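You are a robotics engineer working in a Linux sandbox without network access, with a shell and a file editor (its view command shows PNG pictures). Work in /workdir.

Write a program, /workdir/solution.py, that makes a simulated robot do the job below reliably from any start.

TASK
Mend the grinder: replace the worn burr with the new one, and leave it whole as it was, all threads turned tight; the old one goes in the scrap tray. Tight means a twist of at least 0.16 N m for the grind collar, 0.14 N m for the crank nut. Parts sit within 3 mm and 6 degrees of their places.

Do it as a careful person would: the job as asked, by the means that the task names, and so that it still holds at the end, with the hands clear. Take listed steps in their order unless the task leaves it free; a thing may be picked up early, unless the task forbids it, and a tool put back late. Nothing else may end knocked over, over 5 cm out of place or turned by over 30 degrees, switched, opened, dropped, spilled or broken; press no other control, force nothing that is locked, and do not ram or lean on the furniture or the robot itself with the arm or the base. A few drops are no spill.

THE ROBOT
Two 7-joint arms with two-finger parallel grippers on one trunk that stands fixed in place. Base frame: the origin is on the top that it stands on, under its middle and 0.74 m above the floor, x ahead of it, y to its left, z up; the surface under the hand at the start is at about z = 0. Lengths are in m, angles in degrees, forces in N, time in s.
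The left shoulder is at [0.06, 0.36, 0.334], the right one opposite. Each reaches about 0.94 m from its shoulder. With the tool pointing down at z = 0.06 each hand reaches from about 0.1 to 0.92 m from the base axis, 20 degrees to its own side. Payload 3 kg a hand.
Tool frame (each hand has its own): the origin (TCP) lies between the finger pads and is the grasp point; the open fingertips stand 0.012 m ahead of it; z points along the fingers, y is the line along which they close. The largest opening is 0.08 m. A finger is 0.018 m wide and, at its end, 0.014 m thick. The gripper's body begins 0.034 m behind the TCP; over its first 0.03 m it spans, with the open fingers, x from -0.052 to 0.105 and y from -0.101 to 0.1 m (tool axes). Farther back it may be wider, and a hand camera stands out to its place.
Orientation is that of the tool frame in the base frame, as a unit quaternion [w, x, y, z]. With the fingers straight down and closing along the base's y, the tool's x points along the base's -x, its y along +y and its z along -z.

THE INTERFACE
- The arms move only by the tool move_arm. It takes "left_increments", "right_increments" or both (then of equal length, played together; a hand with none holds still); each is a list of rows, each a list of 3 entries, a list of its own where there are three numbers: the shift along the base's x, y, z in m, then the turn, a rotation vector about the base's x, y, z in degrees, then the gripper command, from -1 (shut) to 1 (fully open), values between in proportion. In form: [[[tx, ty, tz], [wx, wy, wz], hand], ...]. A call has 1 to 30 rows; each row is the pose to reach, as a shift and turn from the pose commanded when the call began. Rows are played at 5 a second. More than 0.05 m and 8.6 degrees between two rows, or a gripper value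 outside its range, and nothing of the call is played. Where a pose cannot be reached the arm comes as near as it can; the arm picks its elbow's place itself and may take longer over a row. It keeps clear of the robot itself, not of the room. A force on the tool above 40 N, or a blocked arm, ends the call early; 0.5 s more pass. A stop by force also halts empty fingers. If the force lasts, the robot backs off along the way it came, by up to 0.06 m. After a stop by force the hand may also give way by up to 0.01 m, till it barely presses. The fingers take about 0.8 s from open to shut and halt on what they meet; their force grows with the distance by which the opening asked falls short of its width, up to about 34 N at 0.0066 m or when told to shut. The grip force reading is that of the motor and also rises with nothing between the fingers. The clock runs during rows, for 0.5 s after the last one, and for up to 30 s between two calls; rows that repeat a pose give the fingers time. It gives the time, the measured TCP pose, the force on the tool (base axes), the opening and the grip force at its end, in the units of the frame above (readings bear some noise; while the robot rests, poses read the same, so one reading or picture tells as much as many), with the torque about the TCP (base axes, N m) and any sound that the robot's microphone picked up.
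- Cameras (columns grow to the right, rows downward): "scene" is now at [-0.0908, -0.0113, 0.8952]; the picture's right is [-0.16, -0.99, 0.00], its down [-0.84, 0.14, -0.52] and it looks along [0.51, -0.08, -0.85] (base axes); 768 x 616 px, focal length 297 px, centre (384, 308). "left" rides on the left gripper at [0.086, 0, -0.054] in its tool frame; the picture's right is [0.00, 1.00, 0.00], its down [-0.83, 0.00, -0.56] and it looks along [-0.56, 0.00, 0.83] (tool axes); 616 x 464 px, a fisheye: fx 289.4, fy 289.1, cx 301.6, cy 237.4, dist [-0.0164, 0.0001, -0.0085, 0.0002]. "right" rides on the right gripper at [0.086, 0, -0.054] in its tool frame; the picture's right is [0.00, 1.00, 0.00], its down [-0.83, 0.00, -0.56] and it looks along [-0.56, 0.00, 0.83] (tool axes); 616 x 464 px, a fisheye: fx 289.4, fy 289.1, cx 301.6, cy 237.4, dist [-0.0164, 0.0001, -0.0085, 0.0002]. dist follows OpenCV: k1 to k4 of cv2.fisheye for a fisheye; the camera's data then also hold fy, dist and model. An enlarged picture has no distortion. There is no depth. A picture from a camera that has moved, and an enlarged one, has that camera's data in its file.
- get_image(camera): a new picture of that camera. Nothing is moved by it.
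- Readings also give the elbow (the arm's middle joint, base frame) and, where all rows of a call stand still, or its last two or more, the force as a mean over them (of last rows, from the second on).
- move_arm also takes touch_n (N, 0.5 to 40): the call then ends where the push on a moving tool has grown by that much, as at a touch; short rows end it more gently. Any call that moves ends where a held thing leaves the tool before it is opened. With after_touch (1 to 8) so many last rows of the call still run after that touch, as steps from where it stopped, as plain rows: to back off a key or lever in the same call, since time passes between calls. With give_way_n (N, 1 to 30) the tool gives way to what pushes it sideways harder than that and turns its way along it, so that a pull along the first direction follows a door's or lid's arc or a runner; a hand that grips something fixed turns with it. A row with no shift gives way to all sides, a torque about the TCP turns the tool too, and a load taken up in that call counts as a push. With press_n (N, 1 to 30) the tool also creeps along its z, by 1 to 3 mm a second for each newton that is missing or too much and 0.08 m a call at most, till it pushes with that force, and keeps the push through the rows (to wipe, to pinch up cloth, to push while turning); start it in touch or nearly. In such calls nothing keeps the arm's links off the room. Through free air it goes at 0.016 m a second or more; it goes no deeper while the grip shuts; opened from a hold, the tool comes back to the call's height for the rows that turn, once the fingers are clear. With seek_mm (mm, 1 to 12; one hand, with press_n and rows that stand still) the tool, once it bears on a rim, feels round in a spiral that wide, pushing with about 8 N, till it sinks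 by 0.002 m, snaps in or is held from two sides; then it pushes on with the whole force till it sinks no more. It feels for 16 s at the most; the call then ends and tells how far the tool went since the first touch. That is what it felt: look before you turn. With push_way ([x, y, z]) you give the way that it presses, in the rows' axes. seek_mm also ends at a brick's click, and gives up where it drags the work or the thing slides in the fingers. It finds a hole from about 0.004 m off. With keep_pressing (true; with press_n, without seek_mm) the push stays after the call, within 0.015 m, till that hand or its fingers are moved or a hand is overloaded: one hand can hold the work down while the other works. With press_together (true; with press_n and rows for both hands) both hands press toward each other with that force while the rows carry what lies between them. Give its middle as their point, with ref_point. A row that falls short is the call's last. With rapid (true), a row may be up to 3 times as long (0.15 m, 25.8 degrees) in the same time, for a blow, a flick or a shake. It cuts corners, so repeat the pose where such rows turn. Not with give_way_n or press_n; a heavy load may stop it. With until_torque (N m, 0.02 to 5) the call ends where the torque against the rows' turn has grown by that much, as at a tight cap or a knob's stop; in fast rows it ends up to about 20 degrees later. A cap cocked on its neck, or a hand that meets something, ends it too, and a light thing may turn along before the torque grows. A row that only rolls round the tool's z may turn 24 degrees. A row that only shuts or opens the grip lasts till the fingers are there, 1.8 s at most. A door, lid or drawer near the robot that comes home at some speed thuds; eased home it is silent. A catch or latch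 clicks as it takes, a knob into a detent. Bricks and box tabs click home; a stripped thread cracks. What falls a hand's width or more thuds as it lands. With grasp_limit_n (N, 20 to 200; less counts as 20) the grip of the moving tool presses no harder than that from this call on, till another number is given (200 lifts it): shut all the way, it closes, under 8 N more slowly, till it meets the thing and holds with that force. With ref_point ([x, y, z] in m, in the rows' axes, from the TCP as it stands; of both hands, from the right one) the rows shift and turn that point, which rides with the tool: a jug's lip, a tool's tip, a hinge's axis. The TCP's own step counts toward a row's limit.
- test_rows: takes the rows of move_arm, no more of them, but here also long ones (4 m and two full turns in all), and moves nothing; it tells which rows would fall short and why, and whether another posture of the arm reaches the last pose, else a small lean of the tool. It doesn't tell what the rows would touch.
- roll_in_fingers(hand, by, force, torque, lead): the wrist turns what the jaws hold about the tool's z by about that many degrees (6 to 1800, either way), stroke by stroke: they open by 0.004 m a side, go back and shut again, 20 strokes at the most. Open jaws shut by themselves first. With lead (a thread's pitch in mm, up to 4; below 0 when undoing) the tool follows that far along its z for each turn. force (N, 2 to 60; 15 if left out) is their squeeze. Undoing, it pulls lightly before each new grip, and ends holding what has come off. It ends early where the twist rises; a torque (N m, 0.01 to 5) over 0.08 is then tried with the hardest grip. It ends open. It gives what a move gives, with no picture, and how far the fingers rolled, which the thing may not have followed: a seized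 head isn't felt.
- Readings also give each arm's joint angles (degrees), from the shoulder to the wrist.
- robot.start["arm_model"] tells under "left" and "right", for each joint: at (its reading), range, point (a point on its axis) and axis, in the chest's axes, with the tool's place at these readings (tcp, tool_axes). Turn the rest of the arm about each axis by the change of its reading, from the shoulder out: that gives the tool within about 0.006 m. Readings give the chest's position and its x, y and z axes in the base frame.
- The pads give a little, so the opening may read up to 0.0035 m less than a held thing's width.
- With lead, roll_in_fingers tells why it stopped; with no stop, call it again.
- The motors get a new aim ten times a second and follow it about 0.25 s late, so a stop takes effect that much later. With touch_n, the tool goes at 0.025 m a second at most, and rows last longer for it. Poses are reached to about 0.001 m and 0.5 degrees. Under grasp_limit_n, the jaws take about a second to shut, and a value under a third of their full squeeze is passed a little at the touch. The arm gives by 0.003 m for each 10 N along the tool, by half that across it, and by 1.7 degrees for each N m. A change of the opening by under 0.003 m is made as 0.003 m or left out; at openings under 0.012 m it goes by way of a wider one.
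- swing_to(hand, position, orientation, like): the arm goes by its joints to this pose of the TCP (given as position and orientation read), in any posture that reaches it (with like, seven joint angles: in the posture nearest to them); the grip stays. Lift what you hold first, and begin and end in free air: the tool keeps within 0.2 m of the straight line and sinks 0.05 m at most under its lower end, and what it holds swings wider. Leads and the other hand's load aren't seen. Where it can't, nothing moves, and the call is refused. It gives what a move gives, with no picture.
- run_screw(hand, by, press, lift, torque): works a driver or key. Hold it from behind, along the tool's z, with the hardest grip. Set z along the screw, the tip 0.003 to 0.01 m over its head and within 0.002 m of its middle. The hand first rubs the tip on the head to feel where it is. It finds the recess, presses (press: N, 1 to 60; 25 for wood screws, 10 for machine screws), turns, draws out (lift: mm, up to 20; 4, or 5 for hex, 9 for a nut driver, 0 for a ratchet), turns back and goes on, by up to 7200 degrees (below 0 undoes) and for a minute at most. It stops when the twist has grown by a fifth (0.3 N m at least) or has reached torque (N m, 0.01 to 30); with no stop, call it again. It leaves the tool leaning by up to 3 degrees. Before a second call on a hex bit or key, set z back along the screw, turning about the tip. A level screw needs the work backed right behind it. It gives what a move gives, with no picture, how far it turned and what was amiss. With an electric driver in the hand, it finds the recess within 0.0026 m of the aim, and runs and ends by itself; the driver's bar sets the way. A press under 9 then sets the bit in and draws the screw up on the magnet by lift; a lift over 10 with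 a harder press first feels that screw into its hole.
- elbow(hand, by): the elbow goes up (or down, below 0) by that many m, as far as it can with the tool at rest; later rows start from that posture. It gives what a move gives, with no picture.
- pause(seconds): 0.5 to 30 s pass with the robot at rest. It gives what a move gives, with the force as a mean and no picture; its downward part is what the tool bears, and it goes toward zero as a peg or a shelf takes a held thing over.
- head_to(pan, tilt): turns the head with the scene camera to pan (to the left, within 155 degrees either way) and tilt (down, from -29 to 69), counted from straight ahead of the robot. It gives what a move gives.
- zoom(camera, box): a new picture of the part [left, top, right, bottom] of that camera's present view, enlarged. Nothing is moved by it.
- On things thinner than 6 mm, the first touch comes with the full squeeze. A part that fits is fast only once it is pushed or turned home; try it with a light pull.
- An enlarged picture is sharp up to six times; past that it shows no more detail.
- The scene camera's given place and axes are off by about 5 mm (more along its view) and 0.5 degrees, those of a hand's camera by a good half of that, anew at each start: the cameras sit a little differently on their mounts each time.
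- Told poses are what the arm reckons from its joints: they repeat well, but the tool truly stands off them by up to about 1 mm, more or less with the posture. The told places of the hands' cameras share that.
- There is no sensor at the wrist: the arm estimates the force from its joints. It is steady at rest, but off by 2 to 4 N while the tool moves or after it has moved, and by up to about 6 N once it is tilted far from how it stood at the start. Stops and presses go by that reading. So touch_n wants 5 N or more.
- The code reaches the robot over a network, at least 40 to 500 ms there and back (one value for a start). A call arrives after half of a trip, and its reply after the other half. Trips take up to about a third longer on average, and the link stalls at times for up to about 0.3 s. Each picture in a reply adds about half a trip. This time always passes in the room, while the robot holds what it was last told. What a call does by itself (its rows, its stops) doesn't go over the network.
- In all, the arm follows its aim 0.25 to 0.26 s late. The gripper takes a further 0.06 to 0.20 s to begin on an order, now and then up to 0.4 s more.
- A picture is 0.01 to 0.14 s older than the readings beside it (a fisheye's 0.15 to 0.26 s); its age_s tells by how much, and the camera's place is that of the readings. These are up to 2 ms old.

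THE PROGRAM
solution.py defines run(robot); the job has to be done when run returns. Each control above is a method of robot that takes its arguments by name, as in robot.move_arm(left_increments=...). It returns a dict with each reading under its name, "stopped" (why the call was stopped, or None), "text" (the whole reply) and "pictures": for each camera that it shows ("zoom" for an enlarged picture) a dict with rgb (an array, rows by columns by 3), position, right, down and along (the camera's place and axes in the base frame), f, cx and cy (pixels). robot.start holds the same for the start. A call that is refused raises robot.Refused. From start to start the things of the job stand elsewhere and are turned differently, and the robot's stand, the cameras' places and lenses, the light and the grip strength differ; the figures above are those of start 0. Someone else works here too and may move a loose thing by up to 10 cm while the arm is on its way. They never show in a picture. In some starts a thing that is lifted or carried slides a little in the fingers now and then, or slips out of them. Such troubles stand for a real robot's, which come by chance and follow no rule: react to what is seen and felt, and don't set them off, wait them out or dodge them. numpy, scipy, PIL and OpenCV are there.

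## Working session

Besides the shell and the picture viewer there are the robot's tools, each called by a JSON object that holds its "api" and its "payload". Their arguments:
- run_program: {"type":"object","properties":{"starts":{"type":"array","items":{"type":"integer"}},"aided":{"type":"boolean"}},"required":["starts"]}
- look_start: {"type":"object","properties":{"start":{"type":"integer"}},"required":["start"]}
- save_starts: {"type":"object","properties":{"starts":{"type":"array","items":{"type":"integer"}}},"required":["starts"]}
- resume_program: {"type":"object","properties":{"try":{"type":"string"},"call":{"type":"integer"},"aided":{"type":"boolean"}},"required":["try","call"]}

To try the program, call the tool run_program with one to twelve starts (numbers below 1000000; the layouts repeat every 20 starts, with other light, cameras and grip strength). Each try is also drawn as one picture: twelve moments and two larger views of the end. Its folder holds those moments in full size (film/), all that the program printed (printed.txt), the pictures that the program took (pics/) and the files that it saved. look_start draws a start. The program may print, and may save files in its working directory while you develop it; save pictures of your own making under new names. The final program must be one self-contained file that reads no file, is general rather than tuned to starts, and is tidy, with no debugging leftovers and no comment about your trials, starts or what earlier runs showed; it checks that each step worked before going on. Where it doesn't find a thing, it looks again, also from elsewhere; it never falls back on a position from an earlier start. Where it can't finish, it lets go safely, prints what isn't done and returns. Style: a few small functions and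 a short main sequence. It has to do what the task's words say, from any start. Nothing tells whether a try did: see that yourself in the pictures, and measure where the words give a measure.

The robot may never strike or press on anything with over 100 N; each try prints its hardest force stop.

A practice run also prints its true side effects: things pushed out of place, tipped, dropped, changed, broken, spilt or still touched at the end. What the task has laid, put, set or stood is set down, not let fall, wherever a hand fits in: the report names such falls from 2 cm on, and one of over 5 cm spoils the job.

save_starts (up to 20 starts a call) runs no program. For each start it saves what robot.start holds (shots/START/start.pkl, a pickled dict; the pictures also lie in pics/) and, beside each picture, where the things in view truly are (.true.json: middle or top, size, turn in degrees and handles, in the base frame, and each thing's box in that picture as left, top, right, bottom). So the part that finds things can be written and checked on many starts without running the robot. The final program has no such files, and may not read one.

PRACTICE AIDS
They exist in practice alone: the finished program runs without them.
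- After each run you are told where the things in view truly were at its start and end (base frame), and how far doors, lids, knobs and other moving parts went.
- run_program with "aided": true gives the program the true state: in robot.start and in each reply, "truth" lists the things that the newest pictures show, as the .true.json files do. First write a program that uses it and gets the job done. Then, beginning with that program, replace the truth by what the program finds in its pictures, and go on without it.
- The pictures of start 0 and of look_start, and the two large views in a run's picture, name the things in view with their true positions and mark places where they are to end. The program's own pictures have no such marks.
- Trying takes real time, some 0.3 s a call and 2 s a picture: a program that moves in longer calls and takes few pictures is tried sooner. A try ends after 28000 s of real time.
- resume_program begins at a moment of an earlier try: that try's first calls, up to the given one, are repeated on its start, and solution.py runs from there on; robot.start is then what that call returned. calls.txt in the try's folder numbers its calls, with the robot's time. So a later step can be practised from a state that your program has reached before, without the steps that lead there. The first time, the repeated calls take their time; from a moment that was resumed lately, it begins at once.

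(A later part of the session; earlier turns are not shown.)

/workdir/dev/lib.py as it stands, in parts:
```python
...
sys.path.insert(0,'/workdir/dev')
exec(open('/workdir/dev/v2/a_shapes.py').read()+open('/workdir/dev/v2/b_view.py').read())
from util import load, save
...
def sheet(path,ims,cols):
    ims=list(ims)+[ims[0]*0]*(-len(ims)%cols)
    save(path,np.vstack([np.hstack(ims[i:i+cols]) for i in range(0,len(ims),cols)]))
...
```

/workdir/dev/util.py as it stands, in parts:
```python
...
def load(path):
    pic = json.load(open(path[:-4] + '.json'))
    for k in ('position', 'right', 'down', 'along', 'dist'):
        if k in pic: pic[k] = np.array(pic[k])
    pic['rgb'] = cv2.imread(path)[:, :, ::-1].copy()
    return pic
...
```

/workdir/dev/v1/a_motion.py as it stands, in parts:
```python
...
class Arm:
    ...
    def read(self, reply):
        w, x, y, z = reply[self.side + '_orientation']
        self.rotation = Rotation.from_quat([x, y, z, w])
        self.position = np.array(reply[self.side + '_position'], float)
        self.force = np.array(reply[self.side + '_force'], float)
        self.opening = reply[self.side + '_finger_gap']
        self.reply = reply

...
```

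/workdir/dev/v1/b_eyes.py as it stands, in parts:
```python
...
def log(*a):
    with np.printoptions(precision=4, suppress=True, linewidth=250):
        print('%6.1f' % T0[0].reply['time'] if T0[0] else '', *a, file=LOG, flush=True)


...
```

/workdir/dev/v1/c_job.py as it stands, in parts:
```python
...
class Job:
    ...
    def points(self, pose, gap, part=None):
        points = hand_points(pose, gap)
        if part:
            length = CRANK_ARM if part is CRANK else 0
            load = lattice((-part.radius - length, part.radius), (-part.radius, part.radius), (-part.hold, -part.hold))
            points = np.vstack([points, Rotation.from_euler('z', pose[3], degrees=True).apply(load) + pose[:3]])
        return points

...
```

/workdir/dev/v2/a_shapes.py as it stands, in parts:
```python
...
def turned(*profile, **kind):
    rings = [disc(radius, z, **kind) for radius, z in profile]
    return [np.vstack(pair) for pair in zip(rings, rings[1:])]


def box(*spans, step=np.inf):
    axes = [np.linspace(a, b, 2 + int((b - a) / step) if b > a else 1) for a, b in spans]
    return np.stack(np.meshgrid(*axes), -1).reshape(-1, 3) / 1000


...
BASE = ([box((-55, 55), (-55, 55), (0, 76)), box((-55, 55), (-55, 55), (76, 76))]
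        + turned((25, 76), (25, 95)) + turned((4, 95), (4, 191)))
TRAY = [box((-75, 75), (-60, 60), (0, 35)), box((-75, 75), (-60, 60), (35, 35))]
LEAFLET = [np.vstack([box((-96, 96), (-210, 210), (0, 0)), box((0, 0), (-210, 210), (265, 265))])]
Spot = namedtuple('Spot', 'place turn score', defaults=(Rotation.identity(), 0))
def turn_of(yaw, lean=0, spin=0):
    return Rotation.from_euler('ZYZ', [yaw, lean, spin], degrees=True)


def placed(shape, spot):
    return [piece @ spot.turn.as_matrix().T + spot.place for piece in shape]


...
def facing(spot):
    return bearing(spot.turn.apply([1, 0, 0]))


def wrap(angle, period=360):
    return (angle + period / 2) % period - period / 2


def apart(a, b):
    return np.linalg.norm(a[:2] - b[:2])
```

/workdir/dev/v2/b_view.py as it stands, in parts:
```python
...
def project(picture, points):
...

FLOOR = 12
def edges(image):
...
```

```bash
cd /workdir; python3 - <<'E'
s=open('dev/v2/b_view.py').read()
s=s[:s.index('FLOOR = 12')]+'''def blurred(image, sigma):
    return cv2.GaussianBlur(image.astype(np.float32), (0, 0), sigma)


def edges(image):
    """Each edge as a thin ridge of height one, its direction coded without regard to which side is brighter."""
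    smooth = blurred(image, 1)
    x, y = (np.atleast_3d(cv2.Sobel(smooth, -1, *way)) for way in ((1, 0), (0, 1)))
    xx, yy, xy = (x * x).sum(2), (y * y).sum(2), (x * y).sum(2)
    power = xx + yy
    grain = 1 + 12 * np.median(power[smooth.any(2)]) if image.ndim == 3 else 1
    return np.dstack([xx - yy, 2 * xy]) / (cv2.dilate(power, np.ones((5, 5))) + np.float32(grain))[..., None]


def borders(mask):
    """The border of a region, each piece of it pointing inward."""
    return np.dstack(np.gradient(blurred(mask > 0, 1.5)))


class View:
    """A picture laid onto a level square: columns run along the base's x, rows along its y."""

    def __init__(self, picture, centre, half, step):
        self.eye, self.corner, self.step = picture['position'], centre - [half, half, 0], step
        span = np.arange(0, 2 * half, step)
        self.points = self.corner + np.dstack([*np.meshgrid(span, span), np.zeros((len(span),) * 2)])
        smooth = blurred(picture['rgb'], 0.4 * step * picture['f'] / np.linalg.norm(centre - self.eye))
        self.rgb = cv2.remap(smooth, project(picture, self.points).astype(np.float32), None, cv2.INTER_LINEAR)
        self.logs = np.log(blurred(self.rgb, 1) + 5)
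        self.green = self.logs[..., 1] - self.logs[..., 0]
        self.code, self.field = edges, edges(self.rgb)

    def only(self, mask):
        """Match shapes against this region from now on, not against the picture's edges."""
        self.code, self.field = borders, borders(mask)
        return self

    def table(self):
        return self.green > np.percentile(self.green[self.rgb.any(2)], 80) - 0.11

    def red(self):
        return (self.green < -0.7) & (self.logs[..., 1] - self.logs[..., 2] < 0.35)

    def pixels(self, points):
        rays = points - self.eye
        return (self.eye + rays * (self.corner[2] - self.eye[2]) / rays[:, 2:] - self.corner)[:, :2] / self.step

    def sketch(self, pieces):
        outlines = [self.pixels(p) for p in sorted(pieces, key=lambda p: -np.linalg.norm(p.mean(0) - self.eye))]
        corner = np.floor(np.vstack(outlines).min(0)) - 5
        size = (np.vstack(outlines).max(0) - corner + 6).astype(int)
        canvas = np.zeros(size[::-1] * 3, np.uint8)
        for index, outline in enumerate(outlines):
            hull = cv2.convexHull(np.int32(16 * (3 * (outline - corner) + 1)))
            cv2.fillConvexPoly(canvas, hull, 80 + index * 67 % 170, shift=4)
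        return cv2.resize(canvas, tuple(size), interpolation=cv2.INTER_AREA), corner

    def fit(self, shape, spot, reach):
        """Slide the drawn shape to where the picture bears it out best."""
        pieces = placed(shape, spot)
        canvas, corner = self.sketch(pieces)
        pattern, slack = self.code(canvas), int(reach / self.step) + 1
        size = canvas.shape[1] + 2 * slack, canvas.shape[0] + 2 * slack
        window = cv2.warpAffine(self.field, np.c_[np.eye(2), slack - corner], size)
        scores = cv2.matchTemplate(window, pattern, cv2.TM_CCORR) / (pattern ** 2).sum()
        _, score, _, peak = cv2.minMaxLoc(cv2.resize(scores, None, fx=3, fy=3, interpolation=cv2.INTER_CUBIC))
        nearness = (self.eye[2] - np.vstack(pieces)[:, 2].mean()) / (self.eye[2] - self.corner[2])
        shift = ((np.array(peak) - 1) / 3 - slack) * self.step * nearness
        return Spot(spot.place + [*shift, 0], spot.turn, score)

    def best(self, shape, spots, reach, turns=(0,)):
        ranked = sorted((self.fit(shape, spot, reach) for spot in spots), key=lambda spot: -spot.score)
        closer = [Spot(spot.place, turn_of(turn) * spot.turn) for spot in ranked[:3] for turn in turns]
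        return max((self.fit(shape, spot, reach / 4) for spot in closer), key=lambda spot: spot.score)

    def strays(self, known, wall):
        """Middles of the small things on the table that the known pieces do not account for."""
        hidden = np.uint8(self.points[..., 0] > wall)
        for piece in known:
            cv2.fillConvexPoly(hidden, cv2.convexHull(np.int32(self.pixels(piece))), 1)
        detail = abs(self.logs - blurred(self.logs, 3)).max(2)
        marked = cv2.morphologyEx(np.uint8(~self.table() | (detail > 0.1)), cv2.MORPH_CLOSE, np.ones((5, 5)))
        marked = cv2.morphologyEx(marked & ~cv2.dilate(hidden, np.ones((9, 9))), cv2.MORPH_OPEN, np.ones((4, 4)))
        _, _, sizes, middles = cv2.connectedComponentsWithStats(marked)
        self.marked = marked
        return [self.corner + [*middle * self.step, 0] for size, middle in zip(sizes[1:], middles[1:])
                if size[2:4].max() * self.step < 0.17]
'''
open('dev/v2/b_view.py','w').write(s)
E
cat > dev/t10.py <<'E'
from lib import *
def anywhere(view, shape, yaws):
    places = box((200, 650), (-450, 350), (0, 0), step=130)
    spots=[Spot(p, turn_of(y)) for p in places for y in yaws]
    f=view.best(shape,spots,0.08,range(-6,7,2))
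    other=max(s.score for s in (view.fit(shape,s,0.08) for s in spots) if apart(s.place,f.place)>0.1)
    return f, other
MILL = BASE[:1] + turned((29,84),(29,163))
for s in map(int,sys.argv[1:]):
    p=load(f'shots/{s}/pics/000_scene.png'); T={x['name']:x for x in json.load(open(f'shots/{s}/pics/000_scene.true.json'))['things']}
    v=View(p,np.array([0.8,0.15,0]),0.25,0.004); line='%4d'%s
    prof=np.median(v.green,0); wall=v.points[0,2+(prof[:-4]-prof[4:]).argmax(),0]
    v=View(p,np.array([wall-0.62,-0.15,0]),0.6,0.004)
    table=v.table(); lum=v.logs.mean(2); dark=~table&~v.red()&(lum<np.median(lum[table])+0.1)|(lum<np.median(lum[table])-0.7)&~v.red()
    for name,shape,yaws,key,off,per,mask in (('crank nut',MILL,range(0,90,15),'centre',0,90,dark),('mill scrap',TRAY,range(0,180,12),'top',0,180,v.red()),('leaflet',LEAFLET,range(-48,49,6),'centre',90,180,~table&~dark&~v.red())):
        f,other=anywhere(v.only(mask),shape,yaws)
        line+=' | %.2f/%.2f e%4.0f%4.0f y%3.0f'%(f.score,other,*(f.place[:2]-T[name][key][:2])*1000,wrap(facing(f)-T[name]['yaw']-off,per))
    print(line,'| %.3f'%(wall-T['crank nut']['centre'][0]),flush=True)
E
python3 dev/t10.py $(seq 0 19) > /tmp/a.txt & python3 dev/t10.py $(seq 1020 1039) > /tmp/b.txt; wait; cat /tmp/a.txt /tmp/b.txt
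```

```text
   0 | 0.72/0.50 e  -6  -0 y -2 | 0.50/0.13 e  -6   3 y  0 | 0.42/0.27 e   4  -5 y  1 | 0.416
   1 | 0.73/0.35 e  -6  -7 y -2 | 0.51/0.08 e  -8  -6 y -4 | 0.40/0.30 e  -1  -7 y  0 | 0.412
   2 | 0.76/0.32 e   2  -7 y  0 | 0.63/0.10 e   5  -9 y  2 | 0.43/0.35 e  15 -10 y  0 | 0.428
   3 | 0.76/0.57 e  -5  -4 y  2 | 0.50/0.27 e -22   3 y 89 | 0.34/0.24 e-383 -33 y 19 | 0.414
   4 | 0.76/0.43 e   1   1 y  0 | 0.55/0.02 e   4  10 y -2 | 0.46/0.30 e  13   5 y  0 | 0.428
   5 | 0.71/0.37 e   6  -2 y  2 | 0.52/0.14 e   4  -5 y  0 | 0.34/0.31 e  16  -2 y  0 | 0.424
   6 | 0.74/0.37 e  10   4 y  2 | 0.66/0.14 e  16   7 y -2 | 0.47/0.26 e  19   2 y  1 | 0.438
   7 | 0.75/0.43 e   1   5 y  2 | 0.56/0.14 e -22  -0 y 88 | 0.40/0.28 e   9   5 y  2 | 0.414
   8 | 0.75/0.38 e  -7 -12 y  0 | 0.57/0.10 e -18 -11 y-90 | 0.37/0.30 e   4 -13 y  1 | 0.414
   9 | 0.74/0.38 e   3  -1 y  0 | 0.48/0.08 e -12   1 y 88 | 0.38/0.33 e  16  -1 y  2 | 0.428
  10 | 0.76/0.36 e -18   4 y  0 | 0.60/0.14 e -17   6 y  0 | 0.41/0.24 e  -7   8 y  2 | 0.400
  11 | 0.77/0.38 e  -7   5 y  2 | 0.57/0.02 e -10   0 y  4 | 0.33/0.32 e-440 -90 y 20 | 0.412
  12 | 0.68/0.38 e   0  19 y  2 | 0.58/0.20 e -17  14 y-90 | 0.38/0.32 e  12  23 y  1 | 0.422
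  13 | 0.71/0.47 e  11  -1 y  2 | 0.50/0.14 e  32  -2 y  2 | 0.39/0.26 e  23  -3 y  0 | 0.438
  14 | 0.73/0.43 e  15  -1 y  0 | 0.56/0.17 e  15   2 y -1 | 0.42/0.32 e  21 -13 y -1 | 0.446
  15 | 0.73/0.35 e   2  13 y  0 | 0.65/0.12 e   7  10 y -3 | 0.39/0.37 e-314 -11 y 14 | 0.424
  16 | 0.69/0.41 e -11  -8 y -2 | 0.62/0.01 e  -3  -5 y -3 | 0.43/0.26 e  -1 -12 y -1 | 0.412
  17 | 0.75/0.45 e   6  -6 y  2 | 0.47/0.29 e   9  -7 y -3 | 0.40/0.27 e  15 -19 y -1 | 0.434
  18 | 0.74/0.38 e   2   4 y  0 | 0.61/0.13 e   8   5 y -3 | 0.38/0.28 e  11   3 y  0 | 0.422
  19 | 0.73/0.37 e   1   9 y  2 | 0.62/0.13 e   2   7 y  0 | 0.34/0.27 e   9   6 y  1 | 0.422
1020 | 0.75/0.42 e   4  -4 y  2 | 0.63/0.10 e   9   0 y  2 | 0.48/0.31 e  14 -11 y  1 | 0.436
1021 | 0.75/0.34 e -13   2 y  0 | 0.52/0.10 e   7  10 y  2 | 0.40/0.33 e  -2   5 y  0 | 0.404
1022 | 0.74/0.38 e -12  -6 y  0 | 0.55/0.04 e -13  -6 y  2 | 0.42/0.26 e  -2  -5 y  0 | 0.412
1023 | 0.69/0.56 e  -4  -1 y -2 | 0.43/0.23 e  -4  -6 y  3 | 0.38/0.27 e   4  -9 y -1 | 0.418
1024 | 0.75/0.37 e -12  -9 y  0 | 0.62/0.03 e  -7  -6 y  2 | 0.45/0.26 e   1  -6 y  0 | 0.408
1025 | 0.75/0.39 e  -7   1 y  0 | 0.52/0.11 e  -7   4 y -2 | 0.35/0.25 e   6   3 y  0 | 0.412
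1026 | 0.72/0.41 e -10   0 y  0 | 0.54/0.13 e -14   0 y  0 | 0.46/0.37 e   1   0 y  1 | 0.406
1027 | 0.73/0.40 e  -4 -11 y -2 | 0.55/0.13 e  -5 -13 y  0 | 0.39/0.22 e  -4 -17 y  0 | 0.414
1028 | 0.74/0.32 e  -2  13 y  2 | 0.52/0.20 e -20  13 y 88 | 0.31/0.30 e-498 -58 y -7 | 0.414
1029 | 0.76/0.40 e   2   2 y  0 | 0.60/0.10 e   4   6 y  4 | 0.42/0.31 e  19   1 y  2 | 0.428
1030 | 0.69/0.42 e  -1   5 y -2 | 0.57/0.20 e -21   1 y-90 | 0.40/0.25 e   7   6 y  2 | 0.416
1031 | 0.77/0.33 e  -9   5 y  2 | 0.61/0.02 e  -8   1 y  2 | 0.33/0.29 e  -4  10 y  0 | 0.408
1032 | 0.73/0.38 e  -2   2 y  0 | 0.59/0.06 e   1   4 y  2 | 0.38/0.32 e  12  -2 y -1 | 0.426
1033 | 0.72/0.46 e  -6  -5 y  2 | 0.56/0.15 e  -7  -7 y  0 | 0.41/0.33 e   2 -11 y  0 | 0.418
1034 | 0.77/0.48 e  -4   9 y  2 | 0.38/0.30 e  -5  12 y -3 | 0.30/0.29 e  15   3 y -1 | 0.426
1035 | 0.73/0.36 e  -3   1 y  0 | 0.61/0.10 e   1  -1 y -3 | 0.38/0.33 e   6  -0 y  0 | 0.412
1036 | 0.72/0.37 e  -5   2 y  0 | 0.63/0.00 e   6   1 y -1 | 0.38/0.22 e   3  -1 y -1 | 0.416
1037 | 0.71/0.36 e  -2  -0 y  0 | 0.50/0.12 e  -0  -1 y  1 | 0.40/0.28 e   3  -3 y -1 | 0.422
1038 | 0.74/0.34 e  -4   8 y  2 | 0.67/0.17 e   2  10 y -1 | 0.40/0.30 e   5   7 y  0 | 0.418
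1039 | 0.72/0.40 e   5   7 y  0 | 0.51/0.01 e  24  12 y  0 | 0.37/0.26 e  12   3 y  1 | 0.430
```

```bash
cd /workdir; cat > dev/t11.py <<'E'
from lib import *
ims=[]
for s in (3,11,15,1028,1034,1023):
    p=load(f'shots/{s}/pics/000_scene.png'); T={x['name']:x for x in json.load(open(f'shots/{s}/pics/000_scene.true.json'))['things']}
    wall=T['crank nut']['centre'][0]+0.42
    v=View(p,np.array([wall-0.62,-0.15,0]),0.6,0.004)
    table=v.table(); lum=v.logs.mean(2); dark=~table&~v.red()&(lum<np.median(lum[table])+0.1)|(lum<np.median(lum[table])-0.7)&~v.red()
    m=np.dstack([v.red(),table,dark]).astype(np.uint8)*200
    o=lambda im: np.ascontiguousarray(im.transpose(1,0,2)[::-1,::-1])
    ims.append(np.vstack([o(v.rgb.astype(np.uint8)),o(m)]))
    tr=np.array(T['mill scrap']['top']); w=View(p,tr,0.04,0.004); print(s,np.percentile(w.green,[5,50,95]),np.percentile(w.logs[...,1]-w.logs[...,2],[5,50,95]))
    w=View(p,np.array(T['hopper cover']['centre']),0.02,0.002); print('  cover',np.percentile(w.green,[5,50,95]),np.percentile(w.logs[...,1]-w.logs[...,2],[5,50,95]))
sheet('pics/m1.png',ims,6)
E
python3 dev/t11.py
```

```text
3 [-0.74 -0.69 -0.62] [-0.    0.    0.02]
  cover [-0.28 -0.19 -0.04] [0.25 0.33 0.94]
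11 [-1.01 -0.92 -0.86] [0.05 0.06 0.08]
  cover [-0.3  -0.19 -0.04] [0.25 0.37 0.67]
15 [-1.03 -0.96 -0.87] [0.05 0.08 0.1 ]
  cover [-0.38 -0.24 -0.03] [0.04 0.35 0.78]
1028 [-0.82 -0.76 -0.71] [0.01 0.02 0.07]
  cover [-0.34 -0.21 -0.02] [0.07 0.35 0.95]
1034 [-0.65 -0.62 -0.46] [-0.07 -0.06  0.01]
  cover [-0.22 -0.14  0.03] [-0.02  0.26  0.64]
1023 [-0.68 -0.64 -0.6 ] [-0.04 -0.03 -0.01]
  cover [-0.24 -0.16 -0.02] [0.22 0.36 0.94]
```

View /workdir/pics/m1.png

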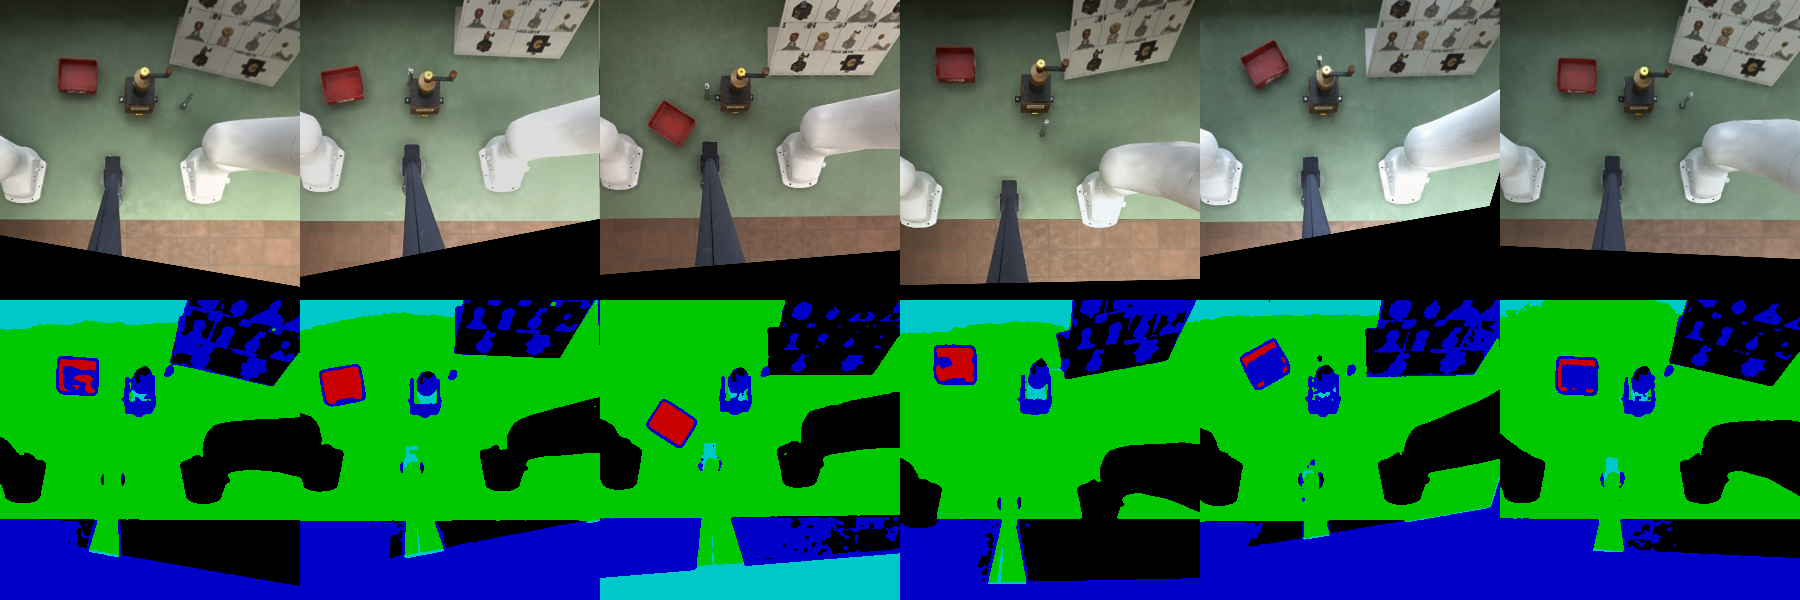

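```bash
cd /workdir; python3 - <<'E'
s=open('dev/v2/b_view.py').read()
a=s.index('    def table(self):'); b=s.index('    def pixels(')
s=s[:a]+'''    def table(self):
        """Where the picture has the table's green, judged against its own colour cast."""
        seen = self.green[self.rgb.any(2)]
        usual = np.median(seen[seen.sum(1) >= np.median(seen.sum(1))], 0)
        return (self.green > usual - [0.1, 0.13]).all(2) & self.rgb.any(2)

    def reddest(self):
        red = (self.green[..., 0] < -0.45) & (self.green[..., 1] < 0.25)
        column, row = cv2.minMaxLoc(blurred(red, 0.04 / self.step))[3]
        return self.points[row, column]

'''+s[b:]
s=s.replace("self.green = self.logs[..., 1] - self.logs[..., 0]","self.green = self.logs[..., 1:2] - self.logs[..., ::2]")
open('dev/v2/b_view.py','w').write(s)
E
cat > dev/t10.py <<'E'
from lib import *
def anywhere(view, shape, yaws, near):
    places = box((near, 650), (-450, 350), (0, 0), step=130)
    spots=[Spot(p, turn_of(y)) for p in places for y in yaws]
    f=view.best(shape,spots,0.08,range(-6,7,2))
    other=max(s.score for s in (view.fit(shape,s,0.08) for s in spots) if apart(s.place,f.place)>0.1)
    return f, other
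MILL = BASE[:1] + turned((29,84),(29,163))
for s in map(int,sys.argv[1:]):
    p=load(f'shots/{s}/pics/000_scene.png'); T={x['name']:x for x in json.load(open(f'shots/{s}/pics/000_scene.true.json'))['things']}
    v=View(p,np.array([0.8,0.15,0]),0.25,0.004); line='%4d'%s
    prof=np.median(v.green[...,0],0); wall=v.points[0,2+(prof[:-4]-prof[4:]).argmax(),0]
    v=View(p,np.array([wall-0.57,-0.1,0]),0.55,0.003)
    rep=lambda f,other,name,key,off,per: ' | %.2f/%.2f e%4.0f%4.0f y%3.0f'%(f.score,other,*(f.place[:2]-T[name][key][:2])*1000,wrap(facing(f)-T[name]['yaw']-off,per))
    f=v.best(TRAY,[Spot(v.reddest(),turn_of(y)) for y in range(0,180,10)],0.05,range(-4,5,2)); line+=rep(f,0,'mill scrap','top',0,180)
    v.only(~v.table())
    for name,shape,yaws,key,off,per,near in (('crank nut',MILL,range(0,90,15),'centre',0,90,250),('leaflet',LEAFLET,range(-48,49,6),'centre',90,180,400)):
        f,other=anywhere(v,shape,yaws,near); line+=rep(f,other,name,key,off,per)
    print(line,'| %.3f'%(wall-T['crank nut']['centre'][0]),flush=True)
E
python3 dev/t10.py $(seq 0 19) > /tmp/a.txt & python3 dev/t10.py $(seq 1020 1039) > /tmp/b.txt; wait; cat /tmp/a.txt /tmp/b.txt
```

```text
   0 | 0.59/0.00 e  -1  -2 y  0 | 0.80/0.59 e  -1  -2 y  0 | 0.41/0.19 e   1  -4 y  1 | 0.416
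   1 | 0.64/0.00 e  -3  -8 y  0 | 0.76/0.43 e  -5  -7 y  0 | 0.42/0.20 e  -1  -6 y  0 | 0.412
   2 | 0.67/0.00 e   7  -9 y  2 | 0.80/0.44 e   8  -9 y  2 | 0.44/0.19 e  14  -9 y  0 | 0.428
   3 | 0.61/0.00 e  -3  -8 y -1 | 0.82/0.50 e  -1  -5 y  2 | 0.35/0.17 e   1 -10 y  1 | 0.414
   4 | 0.67/0.00 e   3   4 y  0 | 0.81/0.59 e   5   3 y  0 | 0.48/0.17 e  11   7 y  0 | 0.428
   5 | 0.60/0.00 e   7  -5 y  0 | 0.76/0.41 e   7  -2 y  2 | 0.32/0.19 e  13  -0 y  0 | 0.424
   6 | 0.68/0.00 e  12   6 y  0 | 0.79/0.68 e  10   3 y  2 | 0.48/0.26 e  18   3 y  1 | 0.438
   7 | 0.54/0.00 e  -5  -2 y  0 | 0.82/0.48 e   3   2 y  2 | 0.40/0.19 e   8   3 y  2 | 0.414
   8 | 0.61/0.00 e  -3 -14 y  0 | 0.79/0.47 e  -1 -12 y  2 | 0.31/0.19 e   2 -15 y -1 | 0.414
   9 | 0.60/0.00 e   6  -3 y  0 | 0.78/0.42 e   8  -0 y  2 | 0.43/0.18 e  15  -2 y  0 | 0.428
  10 | 0.61/0.00 e -16   4 y  0 | 0.84/0.44 e -12   4 y  2 | 0.39/0.20 e  -6   7 y  0 | 0.400
  11 | 0.62/0.00 e  -8   1 y  0 | 0.88/0.52 e  -7   2 y  2 | 0.38/0.16 e  -1   0 y  0 | 0.412
  12 | 0.56/0.00 e   2  15 y  0 | 0.78/0.47 e   2  18 y  2 | 0.40/0.20 e   9  20 y  1 | 0.422
  13 | 0.67/0.00 e  13  -2 y  0 | 0.85/0.45 e  13  -2 y  0 | 0.38/0.17 e  20  -5 y  0 | 0.438
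  14 | 0.68/0.00 e  18   1 y -1 | 0.80/0.49 e  14  -4 y  2 | 0.35/0.17 e  20 -12 y -1 | 0.446
  15 | 0.75/0.00 e   2  10 y  1 | 0.86/0.47 e   4  11 y  0 | 0.34/0.18 e  12  11 y  0 | 0.424
  16 | 0.76/0.00 e  -8  -9 y -1 | 0.82/0.69 e  -6  -8 y  0 | 0.40/0.17 e  -0 -11 y -1 | 0.412
  17 | 0.67/0.00 e   9  -5 y  1 | 0.82/0.49 e   8  -6 y  2 | 0.34/0.19 e  16 -15 y  1 | 0.434
  18 | 0.64/0.00 e   3   4 y -1 | 0.83/0.69 e   6   5 y  4 | 0.37/0.18 e  10   4 y  0 | 0.422
  19 | 0.66/0.00 e   2   8 y  0 | 0.85/0.49 e   2   8 y  0 | 0.31/0.17 e   7   5 y -1 | 0.422
1020 | 0.63/0.00 e   8  -2 y  0 | 0.84/0.61 e   7  -5 y  2 | 0.41/0.22 e  13 -12 y -1 | 0.436
1021 | 0.61/0.00 e -11   1 y  0 | 0.80/0.44 e -10   3 y  0 | 0.40/0.21 e  -4   6 y  0 | 0.404
1022 | 0.64/0.00 e  -8  -8 y  2 | 0.80/0.42 e  -4  -4 y  2 | 0.42/0.19 e  -3  -2 y  0 | 0.412
1023 | 0.63/0.00 e  -1  -4 y  1 | 0.83/0.50 e  -1  -2 y  2 | 0.34/0.17 e   3  -7 y -1 | 0.418
1024 | 0.63/0.00 e  -9  -9 y  2 | 0.80/0.59 e  -8  -9 y -2 | 0.46/0.20 e   1  -6 y  0 | 0.408
1025 | 0.62/0.00 e  -4   1 y  0 | 0.82/0.47 e  -0   1 y  0 | 0.32/0.19 e   5   4 y  0 | 0.412
1026 | 0.61/0.00 e -12  -5 y  0 | 0.80/0.65 e  -7  -2 y  2 | 0.45/0.25 e   1   1 y  1 | 0.406
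1027 | 0.65/0.00 e  -4 -14 y  0 | 0.83/0.47 e  -5 -11 y  0 | 0.40/0.21 e  -3 -16 y  0 | 0.414
1028 | 0.50/0.00 e  -2  10 y  2 | 0.83/0.45 e  -1  11 y  0 | 0.33/0.19 e   1  11 y -1 | 0.414
1029 | 0.61/0.00 e   6   4 y  2 | 0.78/0.42 e   6   3 y  0 | 0.43/0.19 e  18   1 y  0 | 0.428
1030 | 0.61/0.00 e  -2   3 y  0 | 0.82/0.44 e   2   4 y  0 | 0.39/0.20 e   6   8 y  0 | 0.416
1031 | 0.65/0.00 e  -8   0 y  0 | 0.86/0.50 e  -8   3 y  2 | 0.36/0.17 e  -4   5 y  0 | 0.408
1032 | 0.65/0.00 e   1   3 y  0 | 0.81/0.47 e   2   3 y  2 | 0.42/0.23 e   8  -1 y -1 | 0.426
1033 | 0.67/0.00 e  -5  -7 y  0 | 0.83/0.50 e  -3  -6 y  2 | 0.38/0.18 e  -0 -11 y  0 | 0.418
1034 | 0.65/0.00 e  -1  13 y -1 | 0.81/0.54 e   1   7 y  2 | 0.35/0.18 e   7   6 y  1 | 0.426
1035 | 0.76/0.00 e  -3  -2 y  1 | 0.81/0.39 e  -0   1 y -2 | 0.33/0.19 e   5  -2 y  0 | 0.412
1036 | 0.70/0.00 e   2  -1 y -1 | 0.84/0.66 e   2   1 y  0 | 0.38/0.17 e   3   1 y -1 | 0.416
1037 | 0.56/0.00 e   3   0 y  1 | 0.82/0.46 e   2  -0 y  0 | 0.34/0.18 e   2  -4 y -1 | 0.422
1038 | 0.70/0.00 e  -2  10 y -1 | 0.82/0.71 e  -1   8 y  0 | 0.39/0.18 e   4   7 y  0 | 0.418
1039 | 0.69/0.00 e   8   6 y  0 | 0.85/0.49 e   7   6 y  0 | 0.32/0.17 e  10   3 y -1 | 0.430
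```

```bash
cd /workdir; ls; ls dev dev/v1 dev/v2; wc -l dev/v1/* dev/v2/*
```

```text
dev
pics
runs
shots
solution.py
start0
dev:
base.py
calib.py
e1.py
index.py
kin.py
lib.py
mont.py
slides.py
t1.py
t10.py
t11.py
t2.py
t3.py
t4.py
t5.py
t6.py
t7.py
t8.py
t9.py
util.py
v1
v2
vis.py

dev/v1:
a_motion.py
b_eyes.py
c_job.py

dev/v2:
a_shapes.py
b_view.py
  152 dev/v1/a_motion.py
   56 dev/v1/b_eyes.py
  296 dev/v1/c_job.py
   94 dev/v2/a_shapes.py
  107 dev/v2/b_view.py
  705 total
```

```bash
cd /workdir; cat dev/v1/a_motion.py dev/v1/b_eyes.py
```

```text
from collections import namedtuple

import cv2
import numpy as np
from scipy.optimize import least_squares
from scipy.spatial.transform import Rotation

Part = namedtuple('Part', 'name seat height radius width hold tilt')
NUT = Part('crank nut', 0.181, 0.016, 0.012, 0.024, 0.0155, 0)
CRANK = Part('grinder crank', 0.168, 0.013, 0.012, 0.0235, 0.0165, 45)
COVER = Part('hopper cover', 0.145, 0.019, 0.029, 0.057, 0.0235, 45)
HOPPER = Part('copper hopper', 0.110, 0.042, 0.029, 0.058, 0.031, 45)
COLLAR = Part('grind collar', 0.084, 0.034, 0.029, 0.058, 0.030, 45)
RING = Part('grinding ring', 0.076, 0.030, 0.021, 0.042, 0.035, 45)
WORN = Part('worn burr', 0.076, 0.104, 0.014, 0.016, 0.088, 0)
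NEW = Part('new burr', 0.076, 0.104, 0.014, 0.016, 0.088, 45)
POST_TOP = 0.1905
CRANK_ARM = 0.077
SHOULDER = np.array([0.06, -0.36])


class Trouble(Exception):
    pass


def heading(angle):
    return np.array([np.cos(np.radians(angle)), np.sin(np.radians(angle))])


def bearing(vector):
    return np.degrees(np.arctan2(vector[1], vector[0]))


def wrap(angle, period=360):
    return (angle + period / 2) % period - period / 2


def tool_rotation(pose):
    return Rotation.from_euler('ZY', [pose[3], 180 + pose[4]], degrees=True)


def at_height(pose, z):
    return np.r_[pose[:2], z, pose[3:]]


def line(start, end, step=0.04, turn=8.0):
    count = max(1, np.linalg.norm((end - start)[:3]) / step, np.linalg.norm((end - start)[3:]) / turn)
    return list(np.linspace(start, end, int(np.ceil(count)) + 1)[1:])


class Arm:
    def __init__(self, robot, side):
        self.robot, self.side, self.gap = robot, side, 0.08
        self.read(robot.start)
        self.adopt()

    def read(self, reply):
        w, x, y, z = reply[self.side + '_orientation']
        self.rotation = Rotation.from_quat([x, y, z, w])
        self.position = np.array(reply[self.side + '_position'], float)
        self.force = np.array(reply[self.side + '_force'], float)
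        self.opening = reply[self.side + '_finger_gap']
        self.reply = reply

    def adopt(self):
        axes = self.rotation.as_matrix()
        yaw = 95 + wrap(bearing([axes[1, 1], -axes[0, 1]]) - 95)
        self.pose = np.r_[self.position, yaw, bearing([-axes[2, 2], axes[2, 0]])]
        self.aim = self.rotation

    def rows(self, poses, gaps):
        rows = [[(pose[:3] - self.pose[:3]).tolist(),
                 (tool_rotation(pose) * self.aim.inv()).as_rotvec(degrees=True).tolist(),
                 float(gap / 0.04 - 1)] for pose, gap in zip(poses, gaps)]
        return {self.side + '_increments': rows}

    def play(self, poses, gaps=None, **options):
        gaps = gaps or [self.gap] * len(poses)
        for first in range(0, len(poses), 30):
            some, grips = poses[first:first + 30], gaps[first:first + 30]
            self.read(self.robot.move_arm(**self.rows(some, grips), **options))
            self.pose, self.aim, self.gap = some[-1].copy(), tool_rotation(some[-1]), grips[-1]
            extra = [l for l in self.reply['text'].split('\n') if not l.startswith(('left', 'right', 'chest', 'head', 'time', 'stopped', 'stops so far'))]
            if extra or self.reply['stopped'] and 'changed by' not in self.reply['stopped']:
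                log('   reply', (self.reply['stopped'] or '')[:70], extra, self.position, self.force)
            if self.reply['stopped'] and 'touch_n' in options and 'changed by' in self.reply['stopped']:
                self.pose[2] = self.position[2]
                return False
            if self.reply['stopped'] or np.linalg.norm(self.position - self.pose[:3]) > 0.015:
                self.adopt()
                return False
        return True

    def move(self, pose, gap=None, step=0.04):
        poses = line(self.pose, np.array(pose, float), step)
        done = self.play(poses, None if gap is None else [gap] * len(poses))
        if not done or np.linalg.norm(self.position - poses[-1][:3]) > 0.004:
            log('short', self.position, self.reply['right_joint angles'], self.reply['text'][-300:])
            self.adopt()
            raise Trouble('the arm did not get to %s' % np.round(pose, 3))

    def to_height(self, z, gap=None, step=0.03):
        self.move(at_height(self.pose, z), gap, step)

    def touch(self, z):
        return not self.play(line(self.pose, at_height(self.pose, z)), touch_n=6)

    def fingers(self, gap):
        self.play([self.pose] * 2, [gap] * 2)

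    def reaches(self, *poses):
        reply = self.robot.test_rows(**self.rows(poses, [self.gap] * len(poses)))
        return reply['text'].startswith('every row is in reach')


Block = namedtuple('Block', 'centre yaw half radius top slope')


def pillar(centre, radius, top):
    return Block(centre, 0, (0, 0), radius, top, 0)


def lattice(*spans, step=0.012):
    axes = [np.linspace(a, b, int(np.ceil((b - a) / step)) + 1) for a, b in spans]
    return np.stack(np.meshgrid(*axes), -1).reshape(-1, 3)


BODY = np.vstack([
    lattice((-0.013, 0.013), (-0.101, 0.101), (-0.034, -0.034)),
    lattice((-0.025, 0.025), (-0.101, 0.101), (-0.1, -0.055), step=0.016),
    lattice((-0.052, -0.031), (-0.018, 0.018), (-0.088, -0.047)),
    lattice((0.071, 0.107), (-0.022, 0.022), (-0.084, -0.057), step=0.015),
    lattice((0.089, 0.089), (-0.022, 0.022), (-0.045, -0.045)),
    lattice((-0.05, 0.05), (-0.05, 0.05), (-0.17, -0.1), step=0.017),
    lattice((-0.065, 0.065), (-0.065, 0.065), (-0.29, -0.19), step=0.033)])


def hand_points(pose, gap):
    finger = lattice((-0.009, 0.009), (gap / 2, gap / 2 + 0.018), (-0.034, 0.012))
    return tool_rotation(pose).apply(np.vstack([BODY, finger, finger * [1, -1, 1]])) + pose[:3]


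def clearance(points, blocks):
    least = 1.0
    for block in blocks:
        along, across = heading(block.yaw), heading(block.yaw + 90)
        offset, below = points[:, :2] - block.centre, block.top - points[:, 2]
        beside = np.hypot(np.maximum(abs(offset @ along) - block.half[0], 0),
                          np.maximum(abs(offset @ across) - block.half[1] - block.slope * below, 0))
        least = min(least, np.maximum(beside - block.radius, -below).min())
    return least


T0 = [None]
LOG = open('log.txt', 'w')
ZOOM = False
def log(*a):
    with np.printoptions(precision=4, suppress=True, linewidth=250):
        print('%6.1f' % T0[0].reply['time'] if T0[0] else '', *a, file=LOG, flush=True)


def project(picture, points):
    offset = np.asarray(points, float) - picture['position']
    x, y, z = (offset @ picture[axis] for axis in ('right', 'down', 'along'))
    scale = 1 / np.maximum(z, 1e-6)
    if picture.get('model') == 'fisheye':
        radius = np.hypot(x, y) + 1e-9
        angle = np.arctan2(radius, z)
        scale = angle * np.polyval(np.r_[picture['dist'][::-1], 1], angle ** 2) / radius
    return np.stack([picture['cx'] + picture['f'] * scale * x,
                     picture['cy'] + picture.get('fy', picture['f']) * scale * y], -1)


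class Eyes:
    def __init__(self, robot, arm):
        self.robot, self.arm, self.truth = robot, arm, {}
        self.note(robot.start)

    def note(self, reply):
        for t in reply.get('truth', []):
            self.truth[t['name']] = t

    def zoom(self, camera, point, radius):
        reply = self.robot.get_image(camera=camera)
        self.note(reply)
        if not ZOOM: return
        picture = reply['pictures'][camera]
        u, v = project(picture, point)
        half = max(picture['f'] * radius / np.linalg.norm(point - picture['position']), 52)
        h, w = picture['rgb'].shape[:2]
        half = min(half, h / 2 - 1)
        u, v = np.clip(u, half, w - half), np.clip(v, half, h - half)
        self.robot.zoom(camera=camera, box=[int(u - half), int(v - half), int(u + half), int(v + half)])

    def see(self, part, xy, top, tag, radius=None):
        self.truth.pop(part.name, None)
        self.zoom('right', np.r_[xy, top], radius or part.radius + 0.02)
        t = self.truth.get(part.name)
        if t is None:
            self.note(self.robot.get_image(camera='scene'))
            t = self.truth.get(part.name)
        log('SEE', tag, part.name, t and (t['centre'], t['yaw'], t['tilt'], t['foot_top_z']), 'tcp', self.arm.position, self.arm.pose[3:], 'gap', self.arm.opening, self.arm.reply['right_joint angles'])
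        return t

    def where(self, part, t):
        xy = np.array(t['centre'][:2])
        return xy - 0.038 * heading(t['yaw']) if part is CRANK else xy
```

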